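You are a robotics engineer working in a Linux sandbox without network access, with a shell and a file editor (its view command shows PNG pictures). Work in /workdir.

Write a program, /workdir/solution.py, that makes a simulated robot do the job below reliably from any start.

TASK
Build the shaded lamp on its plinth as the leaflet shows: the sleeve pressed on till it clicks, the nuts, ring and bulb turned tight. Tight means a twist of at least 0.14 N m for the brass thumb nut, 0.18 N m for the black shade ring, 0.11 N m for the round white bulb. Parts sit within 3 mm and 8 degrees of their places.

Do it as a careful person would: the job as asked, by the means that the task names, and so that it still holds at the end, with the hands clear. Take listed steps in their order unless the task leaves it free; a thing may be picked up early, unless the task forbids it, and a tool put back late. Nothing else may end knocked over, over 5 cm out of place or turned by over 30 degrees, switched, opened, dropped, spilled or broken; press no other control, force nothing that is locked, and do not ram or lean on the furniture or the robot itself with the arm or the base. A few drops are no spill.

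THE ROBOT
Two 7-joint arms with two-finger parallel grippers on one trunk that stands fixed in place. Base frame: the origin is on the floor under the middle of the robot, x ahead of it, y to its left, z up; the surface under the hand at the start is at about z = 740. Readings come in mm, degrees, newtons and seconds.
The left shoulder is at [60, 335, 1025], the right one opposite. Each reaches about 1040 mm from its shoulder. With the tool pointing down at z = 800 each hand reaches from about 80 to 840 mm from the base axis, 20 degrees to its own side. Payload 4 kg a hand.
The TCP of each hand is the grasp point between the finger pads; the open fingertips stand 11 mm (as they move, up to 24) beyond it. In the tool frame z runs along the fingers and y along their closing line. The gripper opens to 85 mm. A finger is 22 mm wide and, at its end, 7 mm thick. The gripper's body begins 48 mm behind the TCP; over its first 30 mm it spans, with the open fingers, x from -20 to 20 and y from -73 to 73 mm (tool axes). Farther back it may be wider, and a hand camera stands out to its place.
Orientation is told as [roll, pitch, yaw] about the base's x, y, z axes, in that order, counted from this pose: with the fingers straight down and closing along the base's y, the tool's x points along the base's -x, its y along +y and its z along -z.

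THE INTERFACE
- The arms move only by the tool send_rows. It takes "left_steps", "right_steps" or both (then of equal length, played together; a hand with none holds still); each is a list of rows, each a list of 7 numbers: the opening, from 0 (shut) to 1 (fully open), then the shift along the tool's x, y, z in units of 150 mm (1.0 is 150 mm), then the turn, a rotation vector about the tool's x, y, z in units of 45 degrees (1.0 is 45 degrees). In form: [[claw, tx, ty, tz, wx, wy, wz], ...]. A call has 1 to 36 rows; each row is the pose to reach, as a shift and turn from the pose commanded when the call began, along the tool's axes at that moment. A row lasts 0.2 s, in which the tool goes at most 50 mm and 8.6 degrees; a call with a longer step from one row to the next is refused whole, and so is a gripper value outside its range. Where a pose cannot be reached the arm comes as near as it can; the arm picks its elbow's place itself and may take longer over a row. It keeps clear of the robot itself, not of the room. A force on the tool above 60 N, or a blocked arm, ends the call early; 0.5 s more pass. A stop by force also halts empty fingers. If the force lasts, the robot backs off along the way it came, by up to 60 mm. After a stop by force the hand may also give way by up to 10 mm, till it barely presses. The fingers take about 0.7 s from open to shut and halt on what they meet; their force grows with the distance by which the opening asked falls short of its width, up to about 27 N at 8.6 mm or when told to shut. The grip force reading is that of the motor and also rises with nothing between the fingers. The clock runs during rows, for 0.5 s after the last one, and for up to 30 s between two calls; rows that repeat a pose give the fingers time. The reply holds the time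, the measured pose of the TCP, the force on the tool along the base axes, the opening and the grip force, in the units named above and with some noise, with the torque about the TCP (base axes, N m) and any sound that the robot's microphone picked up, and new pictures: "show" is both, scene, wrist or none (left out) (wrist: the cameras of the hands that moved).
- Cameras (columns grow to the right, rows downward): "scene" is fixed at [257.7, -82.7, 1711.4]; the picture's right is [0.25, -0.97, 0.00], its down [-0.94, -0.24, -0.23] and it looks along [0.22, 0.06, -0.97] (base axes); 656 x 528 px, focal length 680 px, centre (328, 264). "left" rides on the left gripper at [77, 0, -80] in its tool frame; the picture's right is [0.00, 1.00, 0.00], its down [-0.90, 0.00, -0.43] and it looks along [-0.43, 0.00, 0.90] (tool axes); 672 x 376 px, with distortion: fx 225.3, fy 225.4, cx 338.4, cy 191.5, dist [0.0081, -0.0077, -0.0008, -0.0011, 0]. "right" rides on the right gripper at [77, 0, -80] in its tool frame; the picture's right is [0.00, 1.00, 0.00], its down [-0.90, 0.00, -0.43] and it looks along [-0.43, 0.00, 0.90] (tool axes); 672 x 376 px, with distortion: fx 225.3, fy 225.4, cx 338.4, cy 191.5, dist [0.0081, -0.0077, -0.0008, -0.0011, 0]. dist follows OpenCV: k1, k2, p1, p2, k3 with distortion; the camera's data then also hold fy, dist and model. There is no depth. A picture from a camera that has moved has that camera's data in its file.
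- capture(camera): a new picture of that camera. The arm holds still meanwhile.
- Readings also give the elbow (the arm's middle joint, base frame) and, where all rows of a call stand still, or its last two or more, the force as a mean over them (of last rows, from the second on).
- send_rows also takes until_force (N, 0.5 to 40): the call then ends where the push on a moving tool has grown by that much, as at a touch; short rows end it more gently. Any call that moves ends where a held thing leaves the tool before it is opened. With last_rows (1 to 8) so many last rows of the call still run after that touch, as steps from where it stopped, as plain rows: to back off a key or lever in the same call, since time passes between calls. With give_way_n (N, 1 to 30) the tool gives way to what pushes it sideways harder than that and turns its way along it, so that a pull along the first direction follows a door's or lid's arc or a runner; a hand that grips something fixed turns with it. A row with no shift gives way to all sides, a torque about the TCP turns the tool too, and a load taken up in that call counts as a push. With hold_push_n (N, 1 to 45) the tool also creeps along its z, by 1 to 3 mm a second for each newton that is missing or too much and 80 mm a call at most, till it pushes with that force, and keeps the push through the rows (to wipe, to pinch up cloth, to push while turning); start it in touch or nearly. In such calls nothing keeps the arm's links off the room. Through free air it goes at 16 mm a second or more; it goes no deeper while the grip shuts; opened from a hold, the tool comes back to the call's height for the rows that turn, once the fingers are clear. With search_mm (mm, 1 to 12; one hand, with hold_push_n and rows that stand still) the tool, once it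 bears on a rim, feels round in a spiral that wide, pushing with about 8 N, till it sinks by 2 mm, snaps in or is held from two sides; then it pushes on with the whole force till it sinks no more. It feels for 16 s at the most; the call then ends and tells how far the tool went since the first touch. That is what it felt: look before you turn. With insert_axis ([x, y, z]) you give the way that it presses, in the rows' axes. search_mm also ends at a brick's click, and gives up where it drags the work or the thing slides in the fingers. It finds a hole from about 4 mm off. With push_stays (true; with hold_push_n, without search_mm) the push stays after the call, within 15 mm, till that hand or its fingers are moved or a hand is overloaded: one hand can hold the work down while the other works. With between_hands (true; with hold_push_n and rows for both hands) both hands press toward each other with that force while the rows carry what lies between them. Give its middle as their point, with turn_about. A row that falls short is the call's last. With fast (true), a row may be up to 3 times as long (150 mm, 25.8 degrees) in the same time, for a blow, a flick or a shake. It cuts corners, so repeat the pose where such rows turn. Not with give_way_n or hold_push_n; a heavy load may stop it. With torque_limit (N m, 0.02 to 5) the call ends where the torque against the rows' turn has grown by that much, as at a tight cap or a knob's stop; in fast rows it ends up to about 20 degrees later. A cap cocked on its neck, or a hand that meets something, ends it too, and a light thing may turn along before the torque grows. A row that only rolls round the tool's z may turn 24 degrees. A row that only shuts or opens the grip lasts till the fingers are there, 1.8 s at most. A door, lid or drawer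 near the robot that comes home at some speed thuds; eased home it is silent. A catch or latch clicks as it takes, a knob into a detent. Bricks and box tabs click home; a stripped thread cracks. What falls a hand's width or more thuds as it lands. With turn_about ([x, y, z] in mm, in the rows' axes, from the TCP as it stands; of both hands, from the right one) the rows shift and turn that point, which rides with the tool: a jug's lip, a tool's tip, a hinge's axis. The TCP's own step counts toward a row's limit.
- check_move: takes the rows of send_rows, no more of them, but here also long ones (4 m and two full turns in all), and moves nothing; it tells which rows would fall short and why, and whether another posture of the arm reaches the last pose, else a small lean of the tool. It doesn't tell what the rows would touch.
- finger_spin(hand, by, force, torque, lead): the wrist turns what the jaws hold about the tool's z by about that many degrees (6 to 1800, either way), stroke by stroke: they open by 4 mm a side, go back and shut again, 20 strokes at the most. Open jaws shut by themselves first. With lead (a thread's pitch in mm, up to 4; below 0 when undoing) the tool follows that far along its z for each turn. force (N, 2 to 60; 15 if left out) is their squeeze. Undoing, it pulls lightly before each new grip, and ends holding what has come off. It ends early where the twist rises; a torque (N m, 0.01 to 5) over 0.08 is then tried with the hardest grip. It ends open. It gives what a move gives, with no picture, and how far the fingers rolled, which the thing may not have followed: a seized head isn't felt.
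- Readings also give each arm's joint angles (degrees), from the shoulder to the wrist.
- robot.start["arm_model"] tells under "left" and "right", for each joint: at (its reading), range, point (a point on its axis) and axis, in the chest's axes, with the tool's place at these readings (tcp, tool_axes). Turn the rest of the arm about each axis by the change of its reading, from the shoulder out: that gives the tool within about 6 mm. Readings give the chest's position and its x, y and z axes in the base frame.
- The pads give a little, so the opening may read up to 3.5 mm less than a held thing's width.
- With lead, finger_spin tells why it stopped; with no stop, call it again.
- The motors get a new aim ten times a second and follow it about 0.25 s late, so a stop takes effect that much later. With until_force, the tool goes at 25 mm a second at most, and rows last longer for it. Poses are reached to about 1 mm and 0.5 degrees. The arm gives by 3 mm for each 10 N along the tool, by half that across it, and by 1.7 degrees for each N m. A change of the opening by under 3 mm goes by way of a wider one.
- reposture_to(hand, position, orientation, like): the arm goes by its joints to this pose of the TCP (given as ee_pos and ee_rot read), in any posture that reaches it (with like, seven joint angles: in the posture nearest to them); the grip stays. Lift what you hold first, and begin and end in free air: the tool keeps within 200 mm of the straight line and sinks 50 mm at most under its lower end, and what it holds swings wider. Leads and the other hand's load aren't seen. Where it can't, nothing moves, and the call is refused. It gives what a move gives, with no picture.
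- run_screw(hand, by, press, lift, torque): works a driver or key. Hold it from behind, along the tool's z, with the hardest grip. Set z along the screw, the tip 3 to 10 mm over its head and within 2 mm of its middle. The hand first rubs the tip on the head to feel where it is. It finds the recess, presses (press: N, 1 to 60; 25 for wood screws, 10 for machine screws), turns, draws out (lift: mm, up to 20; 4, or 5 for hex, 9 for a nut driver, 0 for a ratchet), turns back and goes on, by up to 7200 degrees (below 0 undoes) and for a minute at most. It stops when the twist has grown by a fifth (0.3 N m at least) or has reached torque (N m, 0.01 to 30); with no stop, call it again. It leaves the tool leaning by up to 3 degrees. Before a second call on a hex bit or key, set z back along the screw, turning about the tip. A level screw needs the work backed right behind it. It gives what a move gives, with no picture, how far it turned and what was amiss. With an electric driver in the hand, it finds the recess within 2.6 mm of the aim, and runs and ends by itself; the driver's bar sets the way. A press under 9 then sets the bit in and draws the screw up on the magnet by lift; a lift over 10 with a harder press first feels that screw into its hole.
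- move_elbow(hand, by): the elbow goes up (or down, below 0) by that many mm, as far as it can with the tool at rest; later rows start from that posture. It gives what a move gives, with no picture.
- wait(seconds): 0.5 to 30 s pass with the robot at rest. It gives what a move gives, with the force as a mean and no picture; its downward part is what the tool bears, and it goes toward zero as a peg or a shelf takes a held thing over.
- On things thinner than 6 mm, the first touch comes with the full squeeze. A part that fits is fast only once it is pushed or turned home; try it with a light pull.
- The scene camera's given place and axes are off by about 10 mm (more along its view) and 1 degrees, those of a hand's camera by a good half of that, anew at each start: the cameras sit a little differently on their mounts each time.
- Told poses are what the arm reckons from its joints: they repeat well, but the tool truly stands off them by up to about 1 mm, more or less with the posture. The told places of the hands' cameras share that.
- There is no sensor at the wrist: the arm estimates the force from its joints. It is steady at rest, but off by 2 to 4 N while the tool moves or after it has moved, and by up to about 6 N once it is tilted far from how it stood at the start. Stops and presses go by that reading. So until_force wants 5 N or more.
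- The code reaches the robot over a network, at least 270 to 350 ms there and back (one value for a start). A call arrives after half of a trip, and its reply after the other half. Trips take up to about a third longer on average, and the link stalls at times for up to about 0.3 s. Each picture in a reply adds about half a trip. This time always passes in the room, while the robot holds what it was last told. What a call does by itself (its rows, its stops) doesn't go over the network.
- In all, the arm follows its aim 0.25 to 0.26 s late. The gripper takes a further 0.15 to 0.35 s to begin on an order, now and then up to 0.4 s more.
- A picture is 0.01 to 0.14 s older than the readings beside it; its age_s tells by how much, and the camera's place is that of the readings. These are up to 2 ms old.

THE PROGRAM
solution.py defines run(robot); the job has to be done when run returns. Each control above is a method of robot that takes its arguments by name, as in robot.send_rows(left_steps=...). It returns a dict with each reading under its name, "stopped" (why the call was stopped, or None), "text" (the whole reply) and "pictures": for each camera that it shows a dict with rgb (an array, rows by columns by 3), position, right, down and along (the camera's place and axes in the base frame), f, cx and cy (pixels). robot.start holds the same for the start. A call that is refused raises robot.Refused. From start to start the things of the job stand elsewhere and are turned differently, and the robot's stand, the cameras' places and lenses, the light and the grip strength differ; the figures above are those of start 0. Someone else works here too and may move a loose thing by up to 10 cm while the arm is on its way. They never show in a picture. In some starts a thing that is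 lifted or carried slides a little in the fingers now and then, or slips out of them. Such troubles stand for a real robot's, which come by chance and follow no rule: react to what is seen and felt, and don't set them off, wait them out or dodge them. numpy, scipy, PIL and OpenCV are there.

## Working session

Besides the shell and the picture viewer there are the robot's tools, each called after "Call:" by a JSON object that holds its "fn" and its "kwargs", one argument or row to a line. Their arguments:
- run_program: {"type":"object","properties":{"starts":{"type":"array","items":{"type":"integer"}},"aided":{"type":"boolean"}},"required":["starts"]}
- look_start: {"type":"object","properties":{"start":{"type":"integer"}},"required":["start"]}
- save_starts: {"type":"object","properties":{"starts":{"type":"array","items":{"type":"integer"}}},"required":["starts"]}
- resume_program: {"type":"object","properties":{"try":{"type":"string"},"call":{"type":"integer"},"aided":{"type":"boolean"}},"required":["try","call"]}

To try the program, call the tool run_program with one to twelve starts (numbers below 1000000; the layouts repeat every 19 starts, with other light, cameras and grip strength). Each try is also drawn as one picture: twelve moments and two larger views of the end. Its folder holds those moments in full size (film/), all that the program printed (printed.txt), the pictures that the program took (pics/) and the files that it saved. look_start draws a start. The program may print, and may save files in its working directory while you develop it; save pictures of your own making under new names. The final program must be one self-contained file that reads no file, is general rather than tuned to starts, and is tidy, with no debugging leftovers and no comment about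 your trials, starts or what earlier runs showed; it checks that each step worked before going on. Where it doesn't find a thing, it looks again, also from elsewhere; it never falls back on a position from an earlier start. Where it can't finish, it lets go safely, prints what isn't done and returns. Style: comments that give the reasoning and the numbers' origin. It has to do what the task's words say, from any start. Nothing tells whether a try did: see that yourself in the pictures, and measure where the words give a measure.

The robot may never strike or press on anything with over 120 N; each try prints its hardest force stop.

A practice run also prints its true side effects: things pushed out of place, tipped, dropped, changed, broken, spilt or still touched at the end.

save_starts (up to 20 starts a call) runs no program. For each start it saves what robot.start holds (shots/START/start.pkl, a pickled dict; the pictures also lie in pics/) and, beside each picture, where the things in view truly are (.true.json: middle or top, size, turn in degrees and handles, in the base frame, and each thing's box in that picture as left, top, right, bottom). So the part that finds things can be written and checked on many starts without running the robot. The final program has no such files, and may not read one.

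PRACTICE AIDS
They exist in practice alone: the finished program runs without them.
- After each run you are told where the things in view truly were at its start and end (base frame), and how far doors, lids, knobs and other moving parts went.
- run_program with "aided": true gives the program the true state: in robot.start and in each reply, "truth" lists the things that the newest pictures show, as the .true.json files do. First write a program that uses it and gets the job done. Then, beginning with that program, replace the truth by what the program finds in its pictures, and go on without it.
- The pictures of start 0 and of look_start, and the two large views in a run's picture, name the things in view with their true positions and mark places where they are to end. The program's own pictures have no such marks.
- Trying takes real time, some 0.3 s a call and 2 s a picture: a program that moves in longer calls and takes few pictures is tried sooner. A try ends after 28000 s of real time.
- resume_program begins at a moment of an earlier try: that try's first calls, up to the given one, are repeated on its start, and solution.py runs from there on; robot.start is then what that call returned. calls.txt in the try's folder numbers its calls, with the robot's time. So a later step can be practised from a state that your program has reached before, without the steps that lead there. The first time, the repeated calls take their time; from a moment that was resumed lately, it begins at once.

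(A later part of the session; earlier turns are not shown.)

```bash
cd /workdir && grep -n -B14 -A12 "closed to" runs/018_start128/log.txt | cut -c1-210 | head -60; grep -n -A14 "> pick_up shade" runs/018_start128/log.txt | cut -c1-300 | head -60; grep -h "< inspect\|< plan" runs/018_start1*/log.txt | cut -c1-210 | head -100
```

```text
201- 304/ 481    pic left
202- 306/ 482    149 L 4  [468.1, 209.8, 835.6] [0.2, 0.1, 134.8] F [-1.4, -1.2, 0.3] Tz -0.04 w 39.9 0.0 j7 60.7  
203- 306/ 482       off [1.4, 0.3, -0.5]
204- 306/ 484    pic left
205- 308/ 485    151 L 2  [420.8, 163.6, 835.6] [-0.1, 0.1, 134.8] F [2.3, 0.2, 1.1] Tz -0.03 w 39.9 0.0 j7 52.8  
206- 308/ 486    pic left
207- 308/ 487   locate thumb nut (10, 10) [420.3, 163.6, 758.4] tilt 0 | err [0.3, 0.6, 0.4] true tilt 0 0.5s
208- 308/ 487  > plan thumb nut
209- 308/ 488  < plan left final True lean 0 grasp [0.0, 0.0, 29.0] open 40 picktilt 0 posture [20.6, 37.8, 404.2] -> [576.7, 6.0, 780.2] tilt 0 posture [-26.8, 64.0, 619.5]
210- 310/ 489    154 L 1  [421.2, 163.4, 836.6] [0.0, 0.1, 134.8] F [1.3, -1.8, 1.2] Tz -0.1 w 39.9 0.0 j7 52.8  
211- 314/ 493    155 L 14 f9 [420.0, 163.6, 780.7] [0.0, 0.0, 134.8] F [-0.7, -1.1, 2.0] Tz 0.05 w 39.9 0.0 j7 59.1  
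212- 316/ 494    156 L 1  [420.0, 163.5, 780.9] [0.0, 0.0, 134.8] F [-0.7, -1.2, 1.8] Tz 0.0 w 0.0 33.1 j7 59.1  
213- 317/ 495    157 L 1  [420.0, 163.4, 780.9] [0.0, 0.0, 134.8] F [-0.6, -1.4, 1.9] Tz -0.01 w 39.9 0.1 j7 59.1  
214- 319/ 497    158 L 3  [420.3, 163.7, 836.6] [0.0, 0.3, 135.3] F [-0.6, -0.2, 0.3] Tz -0.18 w 39.9 0.0 j7 53.4  
215: 319/ 497  ! pick_up the fingers closed to 39.9 mm on the thumb nut
216: 319/ 497 ## Trying the thumb nut again: the fingers closed to 39.9 mm on the thumb nut
217- 319/ 497  > recover
218- 320/ 497    159 L 1  [420.3, 164.0, 846.6] [0.0, 0.3, 135.3] F [0.4, -1.8, 1.1] Tz -0.2 w 39.9 0.1 j7 52.3  
219- 320/ 497  > pick_up thumb nut
220- 320/ 497  > plan thumb nut
221- 320/ 498  < plan left final True lean 0 grasp [0.0, 0.0, 29.0] open 40 picktilt 0 posture [20.6, 37.8, 404.2] -> [576.7, 6.0, 780.2] tilt 0 posture [-26.8, 64.0, 619.5]
222- 322/ 499    161 L 2  [466.4, 210.3, 836.2] [0.0, 0.0, 135.2] F [-0.7, -1.3, -0.3] Tz -0.08 w 39.9 0.0 j7 59.9  
223- 322/ 500    pic left
224- 324/ 502    163 L 4  [374.2, 117.1, 837.0] [-0.3, 0.1, 135.2] F [0.7, -1.2, -1.2] Tz -0.04 w 39.9 0.0 j7 43.8  
225- 324/ 504    pic left
226- 325/ 505    165 L 2  [420.8, 163.7, 835.9] [0.0, 0.0, 135.2] F [-0.3, -1.0, 0.4] Tz -0.12 w 39.9 0.1 j7 53.2  
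227- 325/ 506    pic left
228- 325/ 506   locate thumb nut (10, 10) NONE 0.5s
414: 573/ 901  > pick_up shade
415- 573/ 901  > plan shade
416- 573/ 901  ! plan neither hand can get at the shade
417- 573/ 901  ! pick_up neither hand can get at the shade
418- 573/ 901 ## Trying the shade again: neither hand can get at the shade
419- 573/ 901  > recover
420- 575/ 902    303 L 1  [575.8, -39.1, 893.1] [-0.2, -0.1, 149.9] F [-0.6, -0.9, 1.4] Tz -0.09 w 59.7 0.1 j7 11.1  
421: 575/ 902  > pick_up shade
422- 575/ 902  > plan shade
423- 575/ 902  ! plan neither hand can get at the shade
424- 575/ 902  ! pick_up neither hand can get at the shade
425- 575/ 902 ## Stopped: neither hand can get at the shade. Not done: shade, shade ring, bulb
426- 575/ 902 aim error median [0.24 0.28 0.32]
  76/ 113  < plan left final True lean 0 grasp [0.0, 0.0, 23.8] open 62 picktilt 0 posture [-35.8, 53.6, 563.9] -> [574.8, -40.1, 774.4] tilt 0 posture [-39.1, 66.5, 642.3]
  86/ 127  < plan left final True lean 0 grasp [0.0, 0.0, 23.8] open 62 picktilt 0 posture [-35.8, 53.7, 564.0] -> [574.8, -40.1, 774.4] tilt 0 posture [-39.1, 66.5, 642.3]
 118/ 170  < inspect left -0.4 shares [0.57, 0.57, 0.56] [574.8, -40.5, 781.3] tilt 0 | err [-0.2, 0.5, 0.3] true tilt 0
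 118/ 171  < plan left final True lean 0 grasp [0.0, 0.0, 29.0] open 40 picktilt 0 posture [-25.8, 65.5, 645.1] -> [574.7, -85.0, 780.7] tilt 0 posture [-23.7, 72.5, 671.0]
 127/ 182  < plan left final True lean 0 grasp [0.0, 0.0, 29.0] open 40 picktilt 0 posture [-25.8, 65.5, 644.9] -> [574.7, -85.0, 780.7] tilt 0 posture [-23.7, 72.5, 671.0]
 155/ 217  < inspect left 4.4 shares [0.68, 0.68, 0.67] [575.4, -85.4, 791.3] tilt 3 | err [-0.6, -0.4, 0.3] true tilt 0
 295/ 472  < inspect left -0.3 shares [0.62, 0.62, 0.17] [574.3, -85.8, 786.3] tilt 3 | err [0.3, -0.8, 0.3] true tilt 0
 300/ 477  < plan right final True lean 0 grasp [0.0, 0.0, 29.0] open 40 picktilt 5 posture [83.9, 62.6, 612.4] -> [573.9, 5.2, 780.6] tilt 0 posture [55.1, 64.6, 623.5]
 310/ 490  < plan right final True lean 0 grasp [0.0, 0.0, 29.0] open 40 picktilt 0 posture [87.3, 57.9, 601.8] -> [573.9, 5.2, 780.6] tilt 0 posture [55.1, 64.6, 623.5]
 339/ 527  < inspect left 4.5 shares [0.75, 0.75, 0.75] [573.8, 5.8, 791.4] tilt 1 | err [-0.2, -0.2, 0.4] true tilt 0
 475/ 794  < inspect left -0.0 shares [0.72, 0.73, 0.32] [575.5, 5.7, 787.1] tilt 3 | err [0.5, -0.3, 1.1] true tilt 0
 481/ 799  < plan left final True lean 0 grasp [0.0, 0.0, 34.1] open 46 picktilt 0 posture [-55.9, 44.1, 465.3] -> [575.8, -40.6, 780.8] tilt 0 posture [-53.7, 68.5, 645.8]
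 492/ 811  < plan left final True lean 0 grasp [0.0, 0.0, 34.1] open 46 picktilt 0 posture [-55.9, 44.0, 465.3] -> [575.8, -40.6, 780.8] tilt 0 posture [-53.7, 68.5, 645.8]
 525/ 852  < inspect left 1.0 shares [0.56, 0.56, 0.56] [576.3, -40.3, 790.4] tilt 3 | err [-0.7, -0.3, 1.4] true tilt 0
 525/ 853  < plan left final True lean 0 grasp [0.0, 0.0, 46.0] open 57 picktilt 0 posture [-39.1, 43.9, 449.6] -> [575.4, -39.9, 788.4] tilt 0 posture [-39.2, 70.6, 648.3]
 534/ 864  < plan left final True lean 0 grasp [0.0, 0.0, 46.0] open 57 picktilt 0 posture [-39.1, 43.8, 449.3] -> [575.4, -39.9, 788.4] tilt 0 posture [-39.2, 70.6, 648.3]
 567/ 904  < inspect left 0.4 shares [0.54, 0.53, 0.53] [575.4, -39.7, 808.3] tilt 1 | err [-0.6, 0.3, 0.3] true tilt 0
 567/ 905  < plan left final True lean 49 grasp [67.6, -0.0, 28.1] open 10 picktilt 49 posture [41.9, 44.7, 483.9] -> [575.5, -39.7, 805.9] tilt 1 posture [41.1, 94.2, 662.9]
 578/ 917  < plan left final True lean 49 grasp [67.6, -0.0, 28.1] open 10 picktilt 49 posture [41.9, 44.6, 484.6] -> [575.5, -39.7, 805.9] tilt 1 posture [41.1, 94.2, 662.9]
 612/ 955  < inspect left -0.1 shares [0.84, 0.76, 0.76] [575.0, -40.5, 816.3] tilt 0 | err [0.0, 0.5, 0.3] true tilt 0
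 612/ 956  < plan left final True lean 0 grasp [0.0, 0.0, 26.2] open 73 picktilt 0 posture [24.5, 50.0, 530.1] -> [575.8, -40.0, 807.0] tilt 1 posture [21.9, 69.1, 643.6]
 620/ 966  < plan left final True lean 0 grasp [0.0, 0.0, 26.2] open 73 picktilt 0 posture [24.6, 49.9, 529.8] -> [575.8, -40.0, 807.0] tilt 1 posture [21.9, 69.1, 643.6]
 650/1003  < inspect left 6.0 shares [0.22, 0.53, 0.53] [575.6, -39.9, 820.6] tilt 1 | err [-0.4, 0.1, -0.4] true tilt 0
 749/1165  < inspect left -1.3 shares [0.59, 0.57, 0.31] [575.3, -39.2, 814.3] tilt 1 | err [0.3, -0.2, 0.3] true tilt 0
 757/1175  < inspect left -1.4 shares [0.57, 0.56, 0.3] [575.4, -39.2, 814.4] tilt 1 | err [0.4, -0.2, 0.4] true tilt 0
 798/1243  < inspect left -1.4 shares [0.58, 0.56, 0.3] [575.0, -39.5, 814.6] tilt 1 | err [-0.0, 0.5, 0.6] true tilt 0
  49/ 108  < plan right final True lean 0 grasp [0.0, 0.0, 23.8] open 62 picktilt 0 posture [21.9, 61.3, 621.2] -> [424.8, -40.1, 774.5] tilt 0 posture [20.6, 46.3, 476.3]
  79/ 121  < plan right final True lean 0 grasp [0.0, 0.0, 23.8] open 62 picktilt 0 posture [21.8, 61.4, 621.6] -> [424.8, -40.1, 774.5] tilt 0 posture [20.6, 46.3, 476.3]
 110/ 163  < inspect left -0.4 shares [0.57, 0.58, 0.56] [424.1, -38.6, 781.3] tilt 0 | err [-0.9, 0.4, 0.3] true tilt 0
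 110/ 164  < plan right final True lean 0 grasp [0.0, 0.0, 29.0] open 40 picktilt 0 posture [-10.2, 38.7, 414.4] -> [423.9, -84.2, 780.7] tilt 0 posture [-6.8, 45.2, 451.9]
 118/ 175  < plan right final True lean 0 grasp [0.0, 0.0, 29.0] open 40 picktilt 0 posture [-10.2, 38.9, 414.7] -> [423.9, -84.2, 780.7] tilt 0 posture [-6.8, 45.2, 451.9]
 147/ 211  < inspect left 4.9 shares [0.26, 0.65, 0.65] [424.5, -84.7, 791.6] tilt 3 | err [-0.5, 0.3, 0.6] true tilt 0
 279/ 439  < inspect left 0.2 shares [0.62, 0.62, 0.61] [423.7, -84.9, 786.9] tilt 4 | err [-0.3, 1.1, 0.9] true tilt 0
 279/ 440  < plan right final True lean 0 grasp [0.0, 0.0, 29.0] open 40 picktilt 0 posture [-88.3, 41.5, 456.8] -> [423.9, 5.6, 780.7] tilt 0 posture [5.0, 50.6, 507.3]
 288/ 450  < plan right final True lean 0 grasp [0.0, 0.0, 29.0] open 40 picktilt 0 posture [-88.3, 41.5, 457.3] -> [423.9, 5.6, 780.7] tilt 0 posture [5.0, 50.6, 507.3]
 316/ 488  < inspect left 4.2 shares [0.67, 0.67, 0.68] [424.1, 6.9, 791.2] tilt 2 | err [-0.9, 0.9, 0.2] true tilt 0
 446/ 736  < inspect left 0.3 shares [0.65, 0.66, 0.26] [423.7, 6.1, 786.7] tilt 4 | err [-0.3, 0.1, 0.7] true tilt 0
 453/ 744  < inspect left 0.2 shares [0.67, 0.67, 0.24] [423.7, 6.2, 786.7] tilt 3 | err [-0.3, 0.2, 0.7] true tilt 0
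 498/ 811  < inspect left -0.5 shares [0.68, 0.68, 0.23] [424.4, 7.4, 786.3] tilt 2 | err [-0.6, 0.4, 0.3] true tilt 0
 498/ 812  < plan right final True lean 0 grasp [0.0, 0.0, 34.1] open 46 picktilt 0 posture [43.6, 41.7, 440.7] -> [424.6, -38.0, 780.4] tilt 0 posture [36.3, 48.7, 480.7]
 507/ 823  < plan right final True lean 0 grasp [0.0, 0.0, 34.1] open 46 picktilt 0 posture [43.5, 41.8, 440.6] -> [424.6, -38.0, 780.4] tilt 0 posture [36.3, 48.7, 480.7]
 537/ 859  < inspect left 0.7 shares [0.58, 0.58, 0.58] [425.0, -37.7, 790.1] tilt 0 | err [-1.0, 0.3, 1.1] true tilt 0
 537/ 859  < plan right final True lean 0 grasp [0.0, 0.0, 46.0] open 57 picktilt 0 posture [19.4, 43.8, 449.3] -> [424.4, -38.0, 788.5] tilt 0 posture [22.4, 51.2, 485.0]
 545/ 869  < plan right final True lean 0 grasp [0.0, 0.0, 46.0] open 57 picktilt 0 posture [19.2, 43.7, 448.9] -> [424.4, -38.0, 788.5] tilt 0 posture [22.4, 51.2, 485.0]
 576/ 907  < inspect left 0.2 shares [0.51, 0.51, 0.51] [424.6, -38.1, 808.1] tilt 1 | err [-0.4, -0.1, 0.1] true tilt 0
 576/ 908  < plan right final True lean 49 grasp [67.6, -0.0, 28.1] open 10 picktilt 49 posture [-92.7, 73.8, 350.8] -> [424.6, -38.1, 805.7] tilt 1 posture [-78.0, 73.8, 308.4]
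 586/ 919  < plan right final True lean 49 grasp [67.6, -0.0, 28.1] open 10 picktilt 49 posture [-92.7, 73.8, 351.6] -> [424.6, -38.1, 805.7] tilt 1 posture [-78.0, 73.8, 308.4]
 618/ 956  < inspect left 0.5 shares [0.88, 0.88, 0.82] [423.9, -37.7, 816.5] tilt 0 | err [-1.1, 0.3, 0.5] true tilt 0
 618/ 957  < plan right final True lean 0 grasp [0.0, 0.0, 26.2] open 73 picktilt 0 posture [-4.2, 31.4, 331.0] -> [424.7, -37.9, 806.6] tilt 1 posture [-9.1, 51.5, 484.9]
 626/ 967  < plan right final True lean 0 grasp [0.0, 0.0, 26.2] open 73 picktilt 0 posture [-4.1, 31.5, 331.2] -> [424.7, -37.9, 806.6] tilt 1 posture [-9.1, 51.5, 484.9]
 654/1005  < inspect left 7.1 shares [0.25, 0.52, 0.52] [424.6, -37.6, 820.9] tilt 1 | err [-0.4, 0.4, -0.1] true tilt 0
 715/1113  < inspect left 5.4 shares [0.21, 0.52, 0.52] [424.2, -37.6, 819.5] tilt 1 | err [-0.8, 0.4, 0.5] true tilt 0
  66/ 116  < plan right final True lean 0 grasp [0.0, 0.0, 23.8] open 62 picktilt 0 posture [-42.5, 71.7, 681.3] -> [474.2, 60.0, 774.3] tilt 0 posture [25.5, 57.5, 578.5]
  94/ 129  < plan right final True lean 0 grasp [0.0, 0.0, 23.8] open 62 picktilt 0 posture [-42.7, 71.8, 681.1] -> [474.2, 60.0, 774.3] tilt 0 posture [25.5, 57.5, 578.5]
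 128/ 174  < inspect left -0.6 shares [0.56, 0.56, 0.56] [473.1, 59.4, 780.9] tilt 0 | err [-0.9, -0.6, -0.1] true tilt 0
 128/ 175  < plan right final True lean 0 grasp [4.0, 0.0, 29.0] open 40 picktilt 0 posture [49.3, 43.1, 461.4] -> [473.6, 14.9, 780.5] tilt 0 posture [41.9, 55.1, 548.4]
 137/ 186  < plan right final True lean 0 grasp [4.0, 0.0, 29.0] open 40 picktilt 0 posture [49.4, 43.1, 461.1] -> [473.6, 14.9, 780.5] tilt 0 posture [41.9, 55.1, 548.4]
 167/ 221  < inspect left 4.3 shares [0.27, 0.66, 0.67] [473.7, 14.1, 790.9] tilt 0 | err [-1.3, -0.9, -0.1] true tilt 0
 303/ 466  < inspect left -0.7 shares [0.73, 0.73, 0.23] [473.1, 14.5, 785.9] tilt 2 | err [-0.9, -0.5, -0.1] true tilt 0
 303/ 467  < plan right final True lean 0 grasp [0.0, 0.0, 29.0] open 40 picktilt 0 posture [-108.9, 45.4, 484.4] -> [475.0, 105.4, 780.6] tilt 0 posture [9.6, 63.1, 612.7]
 311/ 477  < plan right final True lean 0 grasp [0.0, 0.0, 29.0] open 40 picktilt 0 posture [-108.9, 45.4, 484.4] -> [475.0, 105.4, 780.6] tilt 0 posture [9.6, 63.1, 612.7]
 342/ 516  < inspect left 4.4 shares [0.7, 0.7, 0.7] [474.7, 106.2, 791.3] tilt 2 | err [-1.3, 0.2, 0.3] true tilt 0
 478/ 785  < inspect left -0.3 shares [0.72, 0.72, 0.2] [474.3, 105.9, 786.3] tilt 3 | err [-0.7, -0.1, 0.3] true tilt 0
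 478/ 786  < plan right final True lean 0 grasp [0.0, 0.0, 34.1] open 46 picktilt 0 posture [-96.1, 41.1, 447.6] -> [473.1, 59.4, 780.0] tilt 0 posture [-109.8, 59.4, 580.2]
 487/ 796  < plan right final True lean 0 grasp [0.0, 0.0, 34.1] open 46 picktilt 0 posture [-96.1, 41.2, 447.3] -> [473.1, 59.4, 780.0] tilt 0 posture [-109.8, 59.4, 580.2]
 517/ 832  < inspect left 0.9 shares [0.56, 0.55, 0.56] [474.0, 61.0, 789.7] tilt 2 | err [-1.0, 0.0, 0.7] true tilt 0
 523/ 838  < plan left final True lean 0 grasp [0.0, 0.0, 46.0] open 57 picktilt 0 posture [-60.9, 40.0, 409.1] -> [473.6, 61.0, 787.8] tilt 0 posture [-61.7, 53.1, 509.0]
 532/ 849  < plan left final True lean 0 grasp [0.0, 0.0, 46.0] open 57 picktilt 0 posture [-60.8, 40.0, 408.5] -> [473.6, 61.0, 787.8] tilt 0 posture [-61.7, 53.1, 509.0]
 559/ 884  < plan left final True lean 0 grasp [0.0, 0.0, 46.0] open 57 picktilt 0 posture [-61.5, 53.2, 510.2] -> [474.3, 60.5, 787.8] tilt 0 posture [-61.7, 53.2, 509.9]
 566/ 895  < plan left final True lean 0 grasp [0.0, 0.0, 46.0] open 57 picktilt 0 posture [-61.2, 53.3, 510.4] -> [474.3, 60.5, 787.8] tilt 0 posture [-61.7, 53.2, 509.9]
 596/ 936  < inspect left 0.1 shares [0.53, 0.53, 0.53] [474.4, 61.2, 807.7] tilt 2 | err [-0.6, 0.2, -0.3] true tilt 0
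 596/ 937  < plan left final True lean 49 grasp [67.6, -0.0, 28.1] open 10 picktilt 49 posture [62.7, 60.7, 355.9] -> [474.5, 61.2, 805.3] tilt 2 posture [63.9, 96.2, 597.2]
 607/ 948  < plan left final True lean 49 grasp [67.6, -0.0, 28.1] open 10 picktilt 49 posture [62.7, 60.6, 356.7] -> [474.5, 61.2, 805.3] tilt 2 posture [63.9, 96.2, 597.2]
 643/ 992  < inspect left -0.6 shares [0.88, 0.88, 0.86] [474.2, 60.7, 815.9] tilt 0 | err [-0.8, -0.3, -0.1] true tilt 0
 643/ 993  < plan left final True lean 0 grasp [0.0, 0.0, 26.2] open 73 picktilt 0 posture [52.3, 35.9, 386.5] -> [475.2, 60.7, 807.2] tilt 2 posture [47.0, 51.8, 503.6]
 652/1005  < plan left final True lean 0 grasp [0.0, 0.0, 26.2] open 73 picktilt 0 posture [52.2, 36.0, 386.6] -> [475.2, 60.7, 807.2] tilt 2 posture [47.0, 51.8, 503.6]
 681/1038  < inspect left 6.8 shares [0.26, 0.49, 0.49] [474.6, 60.8, 821.1] tilt 1 | err [-0.4, -0.2, 0.1] true tilt 0
  78/ 114  < plan left final True lean 0 grasp [0.0, 0.0, 23.8] open 62 picktilt 0 posture [-46.3, 57.7, 595.2] -> [575.5, -39.2, 774.7] tilt 0 posture [-39.1, 66.5, 642.2]
  87/ 127  < plan left final True lean 0 grasp [0.0, 0.0, 23.8] open 62 picktilt 0 posture [-46.4, 57.6, 595.4] -> [575.5, -39.2, 774.7] tilt 0 posture [-39.1, 66.5, 642.2]
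 121/ 171  < inspect left -0.5 shares [0.62, 0.62, 0.61] [574.8, -39.1, 780.7] tilt 0 | err [0.8, 0.9, -0.3] true tilt 0
 121/ 172  < plan left final True lean 0 grasp [0.0, 0.0, 29.0] open 40 picktilt 0 posture [-42.6, 47.7, 507.3] -> [575.5, -84.3, 780.3] tilt 0 posture [-39.0, 72.4, 670.9]
 131/ 183  < plan left final True lean 0 grasp [0.0, 0.0, 29.0] open 40 picktilt 0 posture [-42.5, 47.6, 507.2] -> [575.5, -84.3, 780.3] tilt 0 posture [-39.0, 72.4, 670.9]
 162/ 224  < inspect left 4.8 shares [0.76, 0.76, 0.76] [575.3, -85.1, 791.3] tilt 2 | err [0.3, -0.1, 0.3] true tilt 0
 299/ 476  < inspect left -0.1 shares [0.74, 0.75, 0.22] [574.9, -85.0, 786.2] tilt 1 | err [0.9, 0.0, 0.2] true tilt 0
 299/ 477  < plan left final True lean 0 grasp [0.0, 0.0, 29.0] open 40 picktilt 0 posture [20.6, 37.8, 404.5] -> [576.7, 6.0, 780.2] tilt 0 posture [-26.8, 64.0, 619.5]
 308/ 488  < plan left final True lean 0 grasp [0.0, 0.0, 29.0] open 40 picktilt 0 posture [20.6, 37.8, 404.2] -> [576.7, 6.0, 780.2] tilt 0 posture [-26.8, 64.0, 619.5]
 320/ 498  < plan left final True lean 0 grasp [0.0, 0.0, 29.0] open 40 picktilt 0 posture [20.6, 37.8, 404.2] -> [576.7, 6.0, 780.2] tilt 0 posture [-26.8, 64.0, 619.5]
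 325/ 508  < plan left final True lean 0 grasp [0.0, 0.0, 29.0] open 40 picktilt 0 posture [4.9, 44.9, 479.8] -> [576.7, 6.0, 780.2] tilt 0 posture [-26.8, 64.0, 619.5]
 332/ 517  < plan left final True lean 0 grasp [0.0, 0.0, 29.0] open 40 picktilt 0 posture [4.9, 44.8, 479.9] -> [576.7, 6.0, 780.2] tilt 0 posture [-26.8, 64.0, 619.5]
 361/ 557  < inspect left 4.7 shares [0.3, 0.73, 0.73] [576.6, 6.7, 791.2] tilt 2 | err [0.6, 0.7, 0.2] true tilt 0
 497/ 806  < inspect left -0.0 shares [0.71, 0.71, 0.48] [576.8, 6.3, 786.4] tilt 3 | err [0.8, 0.3, 0.4] true tilt 0
 497/ 806  < plan left final True lean 0 grasp [0.0, 0.0, 34.1] open 46 picktilt 0 posture [19.6, 53.5, 554.5] -> [576.0, -39.5, 779.9] tilt 0 posture [6.2, 67.8, 643.5]
 505/ 816  < plan left final True lean 0 grasp [0.0, 0.0, 34.1] open 46 picktilt 0 posture [19.6, 53.5, 554.9] -> [576.0, -39.5, 779.9] tilt 0 posture [6.2, 67.8, 643.5]
 535/ 854  < inspect left 1.5 shares [0.64, 0.64, 0.64] [576.0, -39.7, 790.3] tilt 1 | err [1.0, 0.3, 1.3] true tilt 0
 535/ 855  < plan left final True lean 0 grasp [0.0, 0.0, 46.0] open 57 picktilt 0 posture [14.7, 46.3, 476.1] -> [576.1, -39.5, 787.8] tilt 0 posture [20.6, 70.1, 646.8]
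 544/ 865  < plan left final True lean 0 grasp [0.0, 0.0, 46.0] open 57 picktilt 0 posture [14.6, 46.4, 476.7] -> [576.1, -39.5, 787.8] tilt 0 posture [20.6, 70.1, 646.8]
 573/ 901  < inspect left 1.0 shares [0.57, 0.55, 0.56] [575.8, -39.3, 807.9] tilt 1 | err [0.8, 0.7, -0.1] true tilt 0
```

```bash
cd /workdir && grep -rhoi "stopped in row[^']*" runs/*/log.txt runs/*/printed.txt | sed 's/row [0-9]*/row N/' | sort | uniq -c | sort -rn | head -20; grep -rh -i "torque\|twist" runs/00[4-9]*/printed.txt runs/00[4-9]*/log.txt 2>/dev/null | cut -c1-260 | head -12; cat dev/t5.py | head -40; ls w | head -80
```

```text
     12 stopped in row N (right hand): the force on the tool changed by as much as was asked 
     12 stopped in row N (left hand): the force on the tool changed by as much as was asked 
      7 stopped in row N (right hand): the torque grew by the amount asked 
      6 stopped in row N (left hand): the force on the tool changed by as much as was asked; the commanded pose now lies on the row
      5 stopped in row N (left hand): the torque grew by the amount asked 
      5 stopped in row N (left hand): the force on the tool changed by as much as was asked [
      3 stopped in row N (right hand): the held thing left the tool; the commanded pose is now the measured one
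      2 stopped in row N (right hand): the held thing left the tool 
      2 stopped in row N (left hand): the held thing left the tool; the commanded pose is now the measured one
      1 stopped in row N (right hand): the held thing left the tool; the commanded pose is now the measured one. Not done: shade ring, bulb
      1 stopped in row N (right hand): the held thing left the tool; the commanded pose is now the measured  shade ring, bulb
      1 stopped in row N (right hand): the held thing left the tool; the commanded pose i
      1 stopped in row N (right hand): the force on the tool changed by as much as was asked [
      1 stopped in row N (left hand): the held thing left the tool; the commanded pose is
      1 stopped in row N (left hand): the held thing left the tool [
      1 stopped in row N (left hand): the held thing left the tool 
      1 stopped in row N (left hand): it sank and bears again, or is held from two sides; the commanded pose is now the measured one [
      1 stopped in row N (left hand): it sank and bears again, or is held from two sides; the commanded pose is now the measured one
turn t142/316 [574.6, 5.8, 805.1] [0.1, -0.2, 5.1] F [-2.6, 2.0, 0.4] Tz -0.18 w 20.5 ff 20.0 j7 116.6 stopped in row 13 (left hand): the torque grew by the amount asked 
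finger_spin t155/362 [575.1, 6.2, 805.3] [0.2, -0.1, -1.1] F [0.4, 2.0, -0.1] Tz -0.06 w 31.3 ff 0.0 j7 122.5 the twist at the wrist rose to the torque asked for ['fingers rolled: 2.0', 'strokes: 2']
turn t211/439 [574.4, -39.4, 826.8] [0.0, 0.0, -7.9] F [0.1, 2.8, 0.9] Tz -0.24 w 54.4 ff 19.5 j7 118.1 stopped in row 3 (right hand): the torque grew by the amount asked 
twist[0.0, -0.24, 0.19] t98/191 [575.2, -39.6, 828.4] [0.0, 0.3, 88.6] F [1.4, 1.6, 5.7] Tz 0.19 w 38.9 ff 19.3 j7 53.0  
twist[0.06, -0.16, 0.45] t100/196 [575.3, -39.3, 828.4] [0.0, 0.3, 87.3] F [1.4, 0.6, 6.3] Tz 0.45 w 38.9 ff 19.0 j7 54.1  
twist[-0.02, -0.23, 0.5] t101/202 [575.4, -39.0, 828.4] [0.0, 0.0, 85.1] F [0.8, 1.1, 6.0] Tz 0.5 w 39.2 ff 19.8 j7 55.9  
twist[0.06, -0.43, 0.47] t103/206 [575.4, -39.3, 828.3] [0.0, 0.1, 83.3] F [-0.7, 0.9, 7.0] Tz 0.47 w 39.6 ff 20.2 j7 57.5  
twist[0.01, -0.02, 0.48] t104/211 [575.1, -39.7, 828.1] [0.0, 0.3, 81.1] F [2.2, -0.2, 7.2] Tz 0.48 w 39.6 ff 20.6 j7 59.6  
twist[0.09, 0.04, 0.47] t106/216 [575.1, -40.2, 828.1] [0.0, 0.4, 78.8] F [2.0, -0.5, 6.3] Tz 0.47 w 39.6 ff 19.7 j7 61.6  
twist[-0.09, -0.2, 0.39] t107/221 [575.1, -39.9, 828.1] [-0.1, 0.3, 76.6] F [1.0, -1.0, 6.0] Tz 0.39 w 40.0 ff 19.7 j7 63.4  
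twist[0.0, -0.13, 0.26] t109/226 [575.1, -40.4, 828.1] [0.0, 0.0, 74.5] F [1.0, -0.3, 5.9] Tz 0.26 w 40.0 ff 19.7 j7 65.2  
twist[-0.05, -0.18, 0.34] t110/231 [574.9, -40.6, 828.1] [-0.1, 0.4, 72.6] F [1.3, -0.8, 6.0] Tz 0.34 w 40.0 ff 19.2 j7 66.9  
exec(open('/workdir/dev/replay.py').read())
for st in map(int,sys.argv[1:]):
    job=replay(st); T,B=truth(st); t=time.time()
    try: job.survey()
    except Trouble as e: print(st,e)
    b=job.bench.board
    out=[s for e,s in (vs(p,p.pose,T) for p in [job.plinth]+job.parts) if e>2.3]
    print(st,'board',(B.inverse()@b).p.round(1)[:2],'%.2f'%B.gap(b)[1],'plinth',(B.inverse()(job.plinth.pose.p)-[50,0,0]).round(1),out,'%.0fs'%(time.time()-t),flush=True)
    pickle.dump(dict(board=(b.p,b.R),foot=job.bench.foot,things=[(t.name,None if t.pose is None else (t.pose.p,t.pose.R)) for t in [job.plinth]+job.parts],mounts=[a.mount for a in job.arms],mats=[a.mat for a in job.arms]),open(f'/workdir/w/survey{st}.pkl','wb'))
a.png
b_old.py
cal_006_start21_left.npy
cal_006_start21_right.npy
cal_006_start23_left.npy
cal_006_start23_right.npy
cal_006_start27_left.npy
cal_006_start27_right.npy
cal_006_start29_left.npy
cal_006_start29_right.npy
cal_006_start31_left.npy
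cal_006_start31_right.npy
cal_006_start36_left.npy
cal_006_start36_right.npy
cols.pkl
e1.py
e2.py
e3.py
leaf.png
m.png
mem.log
o1
o1.txt
o2
o2.txt
parts.png
q.py
q2.py
q3.py
q4.py
scenes0.png
scenes1.png
scenes2.png
survey114.pkl
survey115.pkl
survey116.pkl
survey117.pkl
survey118.pkl
survey119.pkl
survey120.pkl
survey121.pkl
survey122.pkl
survey123.pkl
survey124.pkl
survey125.pkl
survey126.pkl
survey127.pkl
survey128.pkl
survey129.pkl
survey130.pkl
survey131.pkl
survey132.pkl
```

```bash
cd /workdir && grep -rh "commanded pose now lies" runs/*/log.txt runs/*/printed.txt | cut -c1-330 | head -3; grep -n "torque grew" -B3 -A3 runs/00[45]*/printed.txt runs/00[45]*/log.txt 2>/dev/null | cut -c1-260 | head -40; cat dev/replay.py; cat dev/mk.sh; cat dev/sub.py; cat dev/lib.py | head -60
```

```text
down t24 [574.5, -39.8, 797.9] [0.0, 0.1, 90.0] F [-0.6, 0.7, 1.1] Tz 0.1 w 43.9 ff 20.7 j7 51.7 stopped in row 10 (left hand): the force on the tool changed by as much as was asked; the commanded pose now lies on the row's line, as far along as the tool got ["stopped in row 10 (left hand): the force on the tool changed by as mu
down t48 [574.7, 5.4, 811.4] [-0.1, 0.1, 89.7] F [0.1, 1.5, 1.5] Tz 0.12 w 21.6 ff 20.0 j7 54.9 stopped in row 5 (left hand): the force on the tool changed by as much as was asked; the commanded pose now lies on the row's line, as far along as the tool got ["stopped in row 5 (left hand): the force on the tool changed by as much 
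down t210 [574.5, -85.8, 812.2] [-0.1, 0.3, 89.7] F [-0.5, 1.3, 1.1] Tz -0.05 w 20.5 ff 20.0 j7 44.8 stopped in row 6 (left hand): the force on the tool changed by as much as was asked; the commanded pose now lies on the row's line, as far along as the tool got ["stopped in row 6 (left hand): the force on the tool changed by as 
runs/005_start14/printed.txt-35-open t130/278 [575.1, 5.0, 805.7] [-0.1, -0.2, -49.3] F [-0.3, 0.7, -0.6] Tz -0.03 w 29.5 ff 0.0 j7 160.5  
runs/005_start14/printed.txt-36-back t136/289 [575.5, 5.3, 806.0] [0.3, -0.3, -88.8] F [0.5, 0.3, 0.5] Tz -0.02 w 29.5 ff 0.0 j7 -90.6  
runs/005_start14/printed.txt-37-shut t137/293 [575.5, 5.3, 805.6] [0.3, -0.3, -89.0] F [0.5, -0.8, 0.2] Tz 0.03 w 20.5 ff 19.4 j7 -90.5  
runs/005_start14/printed.txt:38:turn t142/316 [574.6, 5.8, 805.1] [0.1, -0.2, 5.1] F [-2.6, 2.0, 0.4] Tz -0.18 w 20.5 ff 20.0 j7 116.6 stopped in row 13 (left hand): the torque grew by the amount asked 
runs/005_start14/printed.txt-39-   truth nut [([420.0, 163.0, 758.0], 52.0, 0), ([574.0, 6.0, 786.0], 71.0, 0)]
runs/005_start14/printed.txt-40-still t144/323 [575.1, 5.7, 805.1] [0.1, -0.2, 5.3] F [-1.8, 1.4, 0.8] Tz -0.23 w 20.5 ff 19.5 j7 116.5  
runs/005_start14/printed.txt-41-finger_spin t155/362 [575.1, 6.2, 805.3] [0.2, -0.1, -1.1] F [0.4, 2.0, -0.1] Tz -0.06 w 31.3 ff 0.0 j7 122.5 the twist at the wrist rose to the torque asked for ['fingers rolled: 2.0', 'strokes: 2']
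exec(open('/workdir/dev/lib.py').read())
def rundir(st): return sorted(glob.glob(f'/workdir/runs/01[567]_start{st}'))[-1]
class Fake:
    Refused=KeyError
    def __init__(s,d):
        s.start={'pictures':{k:loadpic(f'{d}/pics/000_{k}.png') for k in('left','right')},'time':0}
        for k in('left','right'):
            t=View(s.start['pictures'][k]).told@CAM.inverse()
            s.start.update({k+'_ee_pos':t.p,k+'_ee_rot':Rotation.from_matrix(t.R@TOOL_DOWN).as_euler('xyz',degrees=True),k+'_grip_width':85})
def replay(st,d=None):
    d=d or rundir(st); job=Job(Fake(d))
    files={k:sorted(glob.glob(f'{d}/pics/*_{k}.png'))[1:] for k in('left','right')}
    job.allviews=[]
    def nxt(arm):
        v=mkview(files[arm.side].pop(0),arm.mount); blockhand(v); v.mat=arm.mat; v.side=arm.side; job.allviews.append(v); return v
    old=Arm.view
    for arm in job.arms:
        arm.unwind=lambda x=0:None
        arm.view=lambda picture=None,arm=arm: old(arm,picture) if picture else nxt(arm)
    used=set()
    def look_round(arm,askew=0):
        if arm in used: return []
        used.add(arm); return [nxt(arm) for _ in range(min(NV,len(files[arm.side])))]
    job.look_round=look_round
    return job
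NV=7
KEY={'plinth':'lamp plinth','holder':'porcelain','thumb nut':'thumb nut','insert':'contact insert','sleeve':'sleeve','shade':'enamel','shade ring':'shade ring','bulb':'white bulb'}
def vs(part,pose,T):
    if pose is None: return 99,'NONE'
    c=pose(part.shape.height/2*UP); t=min([t for t in T if KEY[part.name] in t['name']],key=lambda t:np.linalg.norm(c-t['centre']))
    e=c-t['centre']; dt=abs(pose.tilt-t['tilt'])
    return max(np.linalg.norm(e),dt/3),f"{part.name} err {e.round(1)} tilt {pose.tilt:.0f}/{t['tilt']}"
#!/bin/bash
# mk.sh [extra files]: solution.py = sources + extras
cd /workdir; cat dev/src/*.py "$@" > solution.py; python -c "import ast;ast.parse(open('solution.py').read())" && wc -l solution.py
def sub(p,*pairs):
    p='/workdir/dev/src/'+p if '/' not in p else p
    s=open(p).read()
    for a,b in pairs:
        assert s.count(a)==1,(p,a,s.count(a))
        s=s.replace(a,b)
    open(p,'w').write(s)
import sys,json,glob,os,pickle,time
exec(''.join(open(f).read() for f in sorted(glob.glob('/workdir/dev/src/*.py'))))
def loadpic(f):
    d=json.load(open(f.replace('.png','.json'))); d['rgb']=cv2.imread(f)[:,:,::-1].copy(); return d
CAM=Pose([77,0,-80],np.array([[0,1,0],[-0.9024,0,-0.4309],[-0.4309,0,0.9024]]).T)
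def mkview(f,mount=np.zeros(6),w=85):
    v=View(loadpic(f),mount); v.file=f; v.tool=v.told@CAM.inverse(); v.w=w
    return v
def getviews(run,side,cal=slice(1,8)):
    V=[mkview(f) for f in sorted(glob.glob(f'/workdir/runs/{run}/pics/*_{side}.png'))]
    cf=f'/workdir/w/cal_{run}_{side}.npy'
    if os.path.exists(cf): m=np.load(cf)
    else:
        m=calibrate(V[cal])[0]; np.save(cf,m)
    for v in V: v.remount(m); blockhand(v)
    return V,m
def draw(v,items,c,half,out=300,gamma=0.8):
    uv,d=v.project(np.array(c,float)); s=out/(2*half*225/d)
    M=np.array([[-s,0,out/2+s*uv[0]],[0,-s,out/2+s*uv[1]]])
    im=cv2.warpAffine(np.ascontiguousarray((255*(v.rgb/255.)**gamma).astype(np.uint8)[:,:,::-1]),M,(out,out),flags=cv2.INTER_CUBIC)
    for shape,pose in items:
        rows=shape.outline(pose.inverse()(v.pose.p)); p,d=v.project(pose(rows[:,:3])); ok=v.sees(p,d)
        for q,o in zip(p@M[:,:2].T+M[:,2],ok): cv2.circle(im,(int(q[0]*16),int(q[1]*16)),14,(255,0,255) if o else (255,128,0),-1,cv2.LINE_AA,4)
    return im
def sheet(ims,n,f='/workdir/w/a.png'):
    ims=list(ims)+[np.zeros_like(ims[0])]*(-len(ims)%n)
    cv2.imwrite(f,np.vstack([np.hstack(ims[i:i+n]) for i in range(0,len(ims),n)]))
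SH={'thumb nut':NUT,'contact insert':INSERT,'sleeve':SLEEVE,'shade ring':RING,'white bulb':BULB,'porcelain':HOLDER,'enamel':SHADE}
def truth(st):
    T={}
    for f in glob.glob(f'/workdir/shots/{st%19}/pics/*.true.json'):
        j=json.load(open(f))
        for x in j if isinstance(j,list) else j['things']: T[(x['name'],tuple(x['centre']))]=x
    T=list(T.values())
    b=[t for t in T if t['name']=='shaded lamp work board'][0]
    B=Pose([*b['centre'][:2],752],turn(UP,b['yaw']+90))
    return T,B

def blockhand(v,w=85):
    for slab in hand_slabs(w)[:5]: v.block(v.tool(slab.reshape(-1,3)))
```

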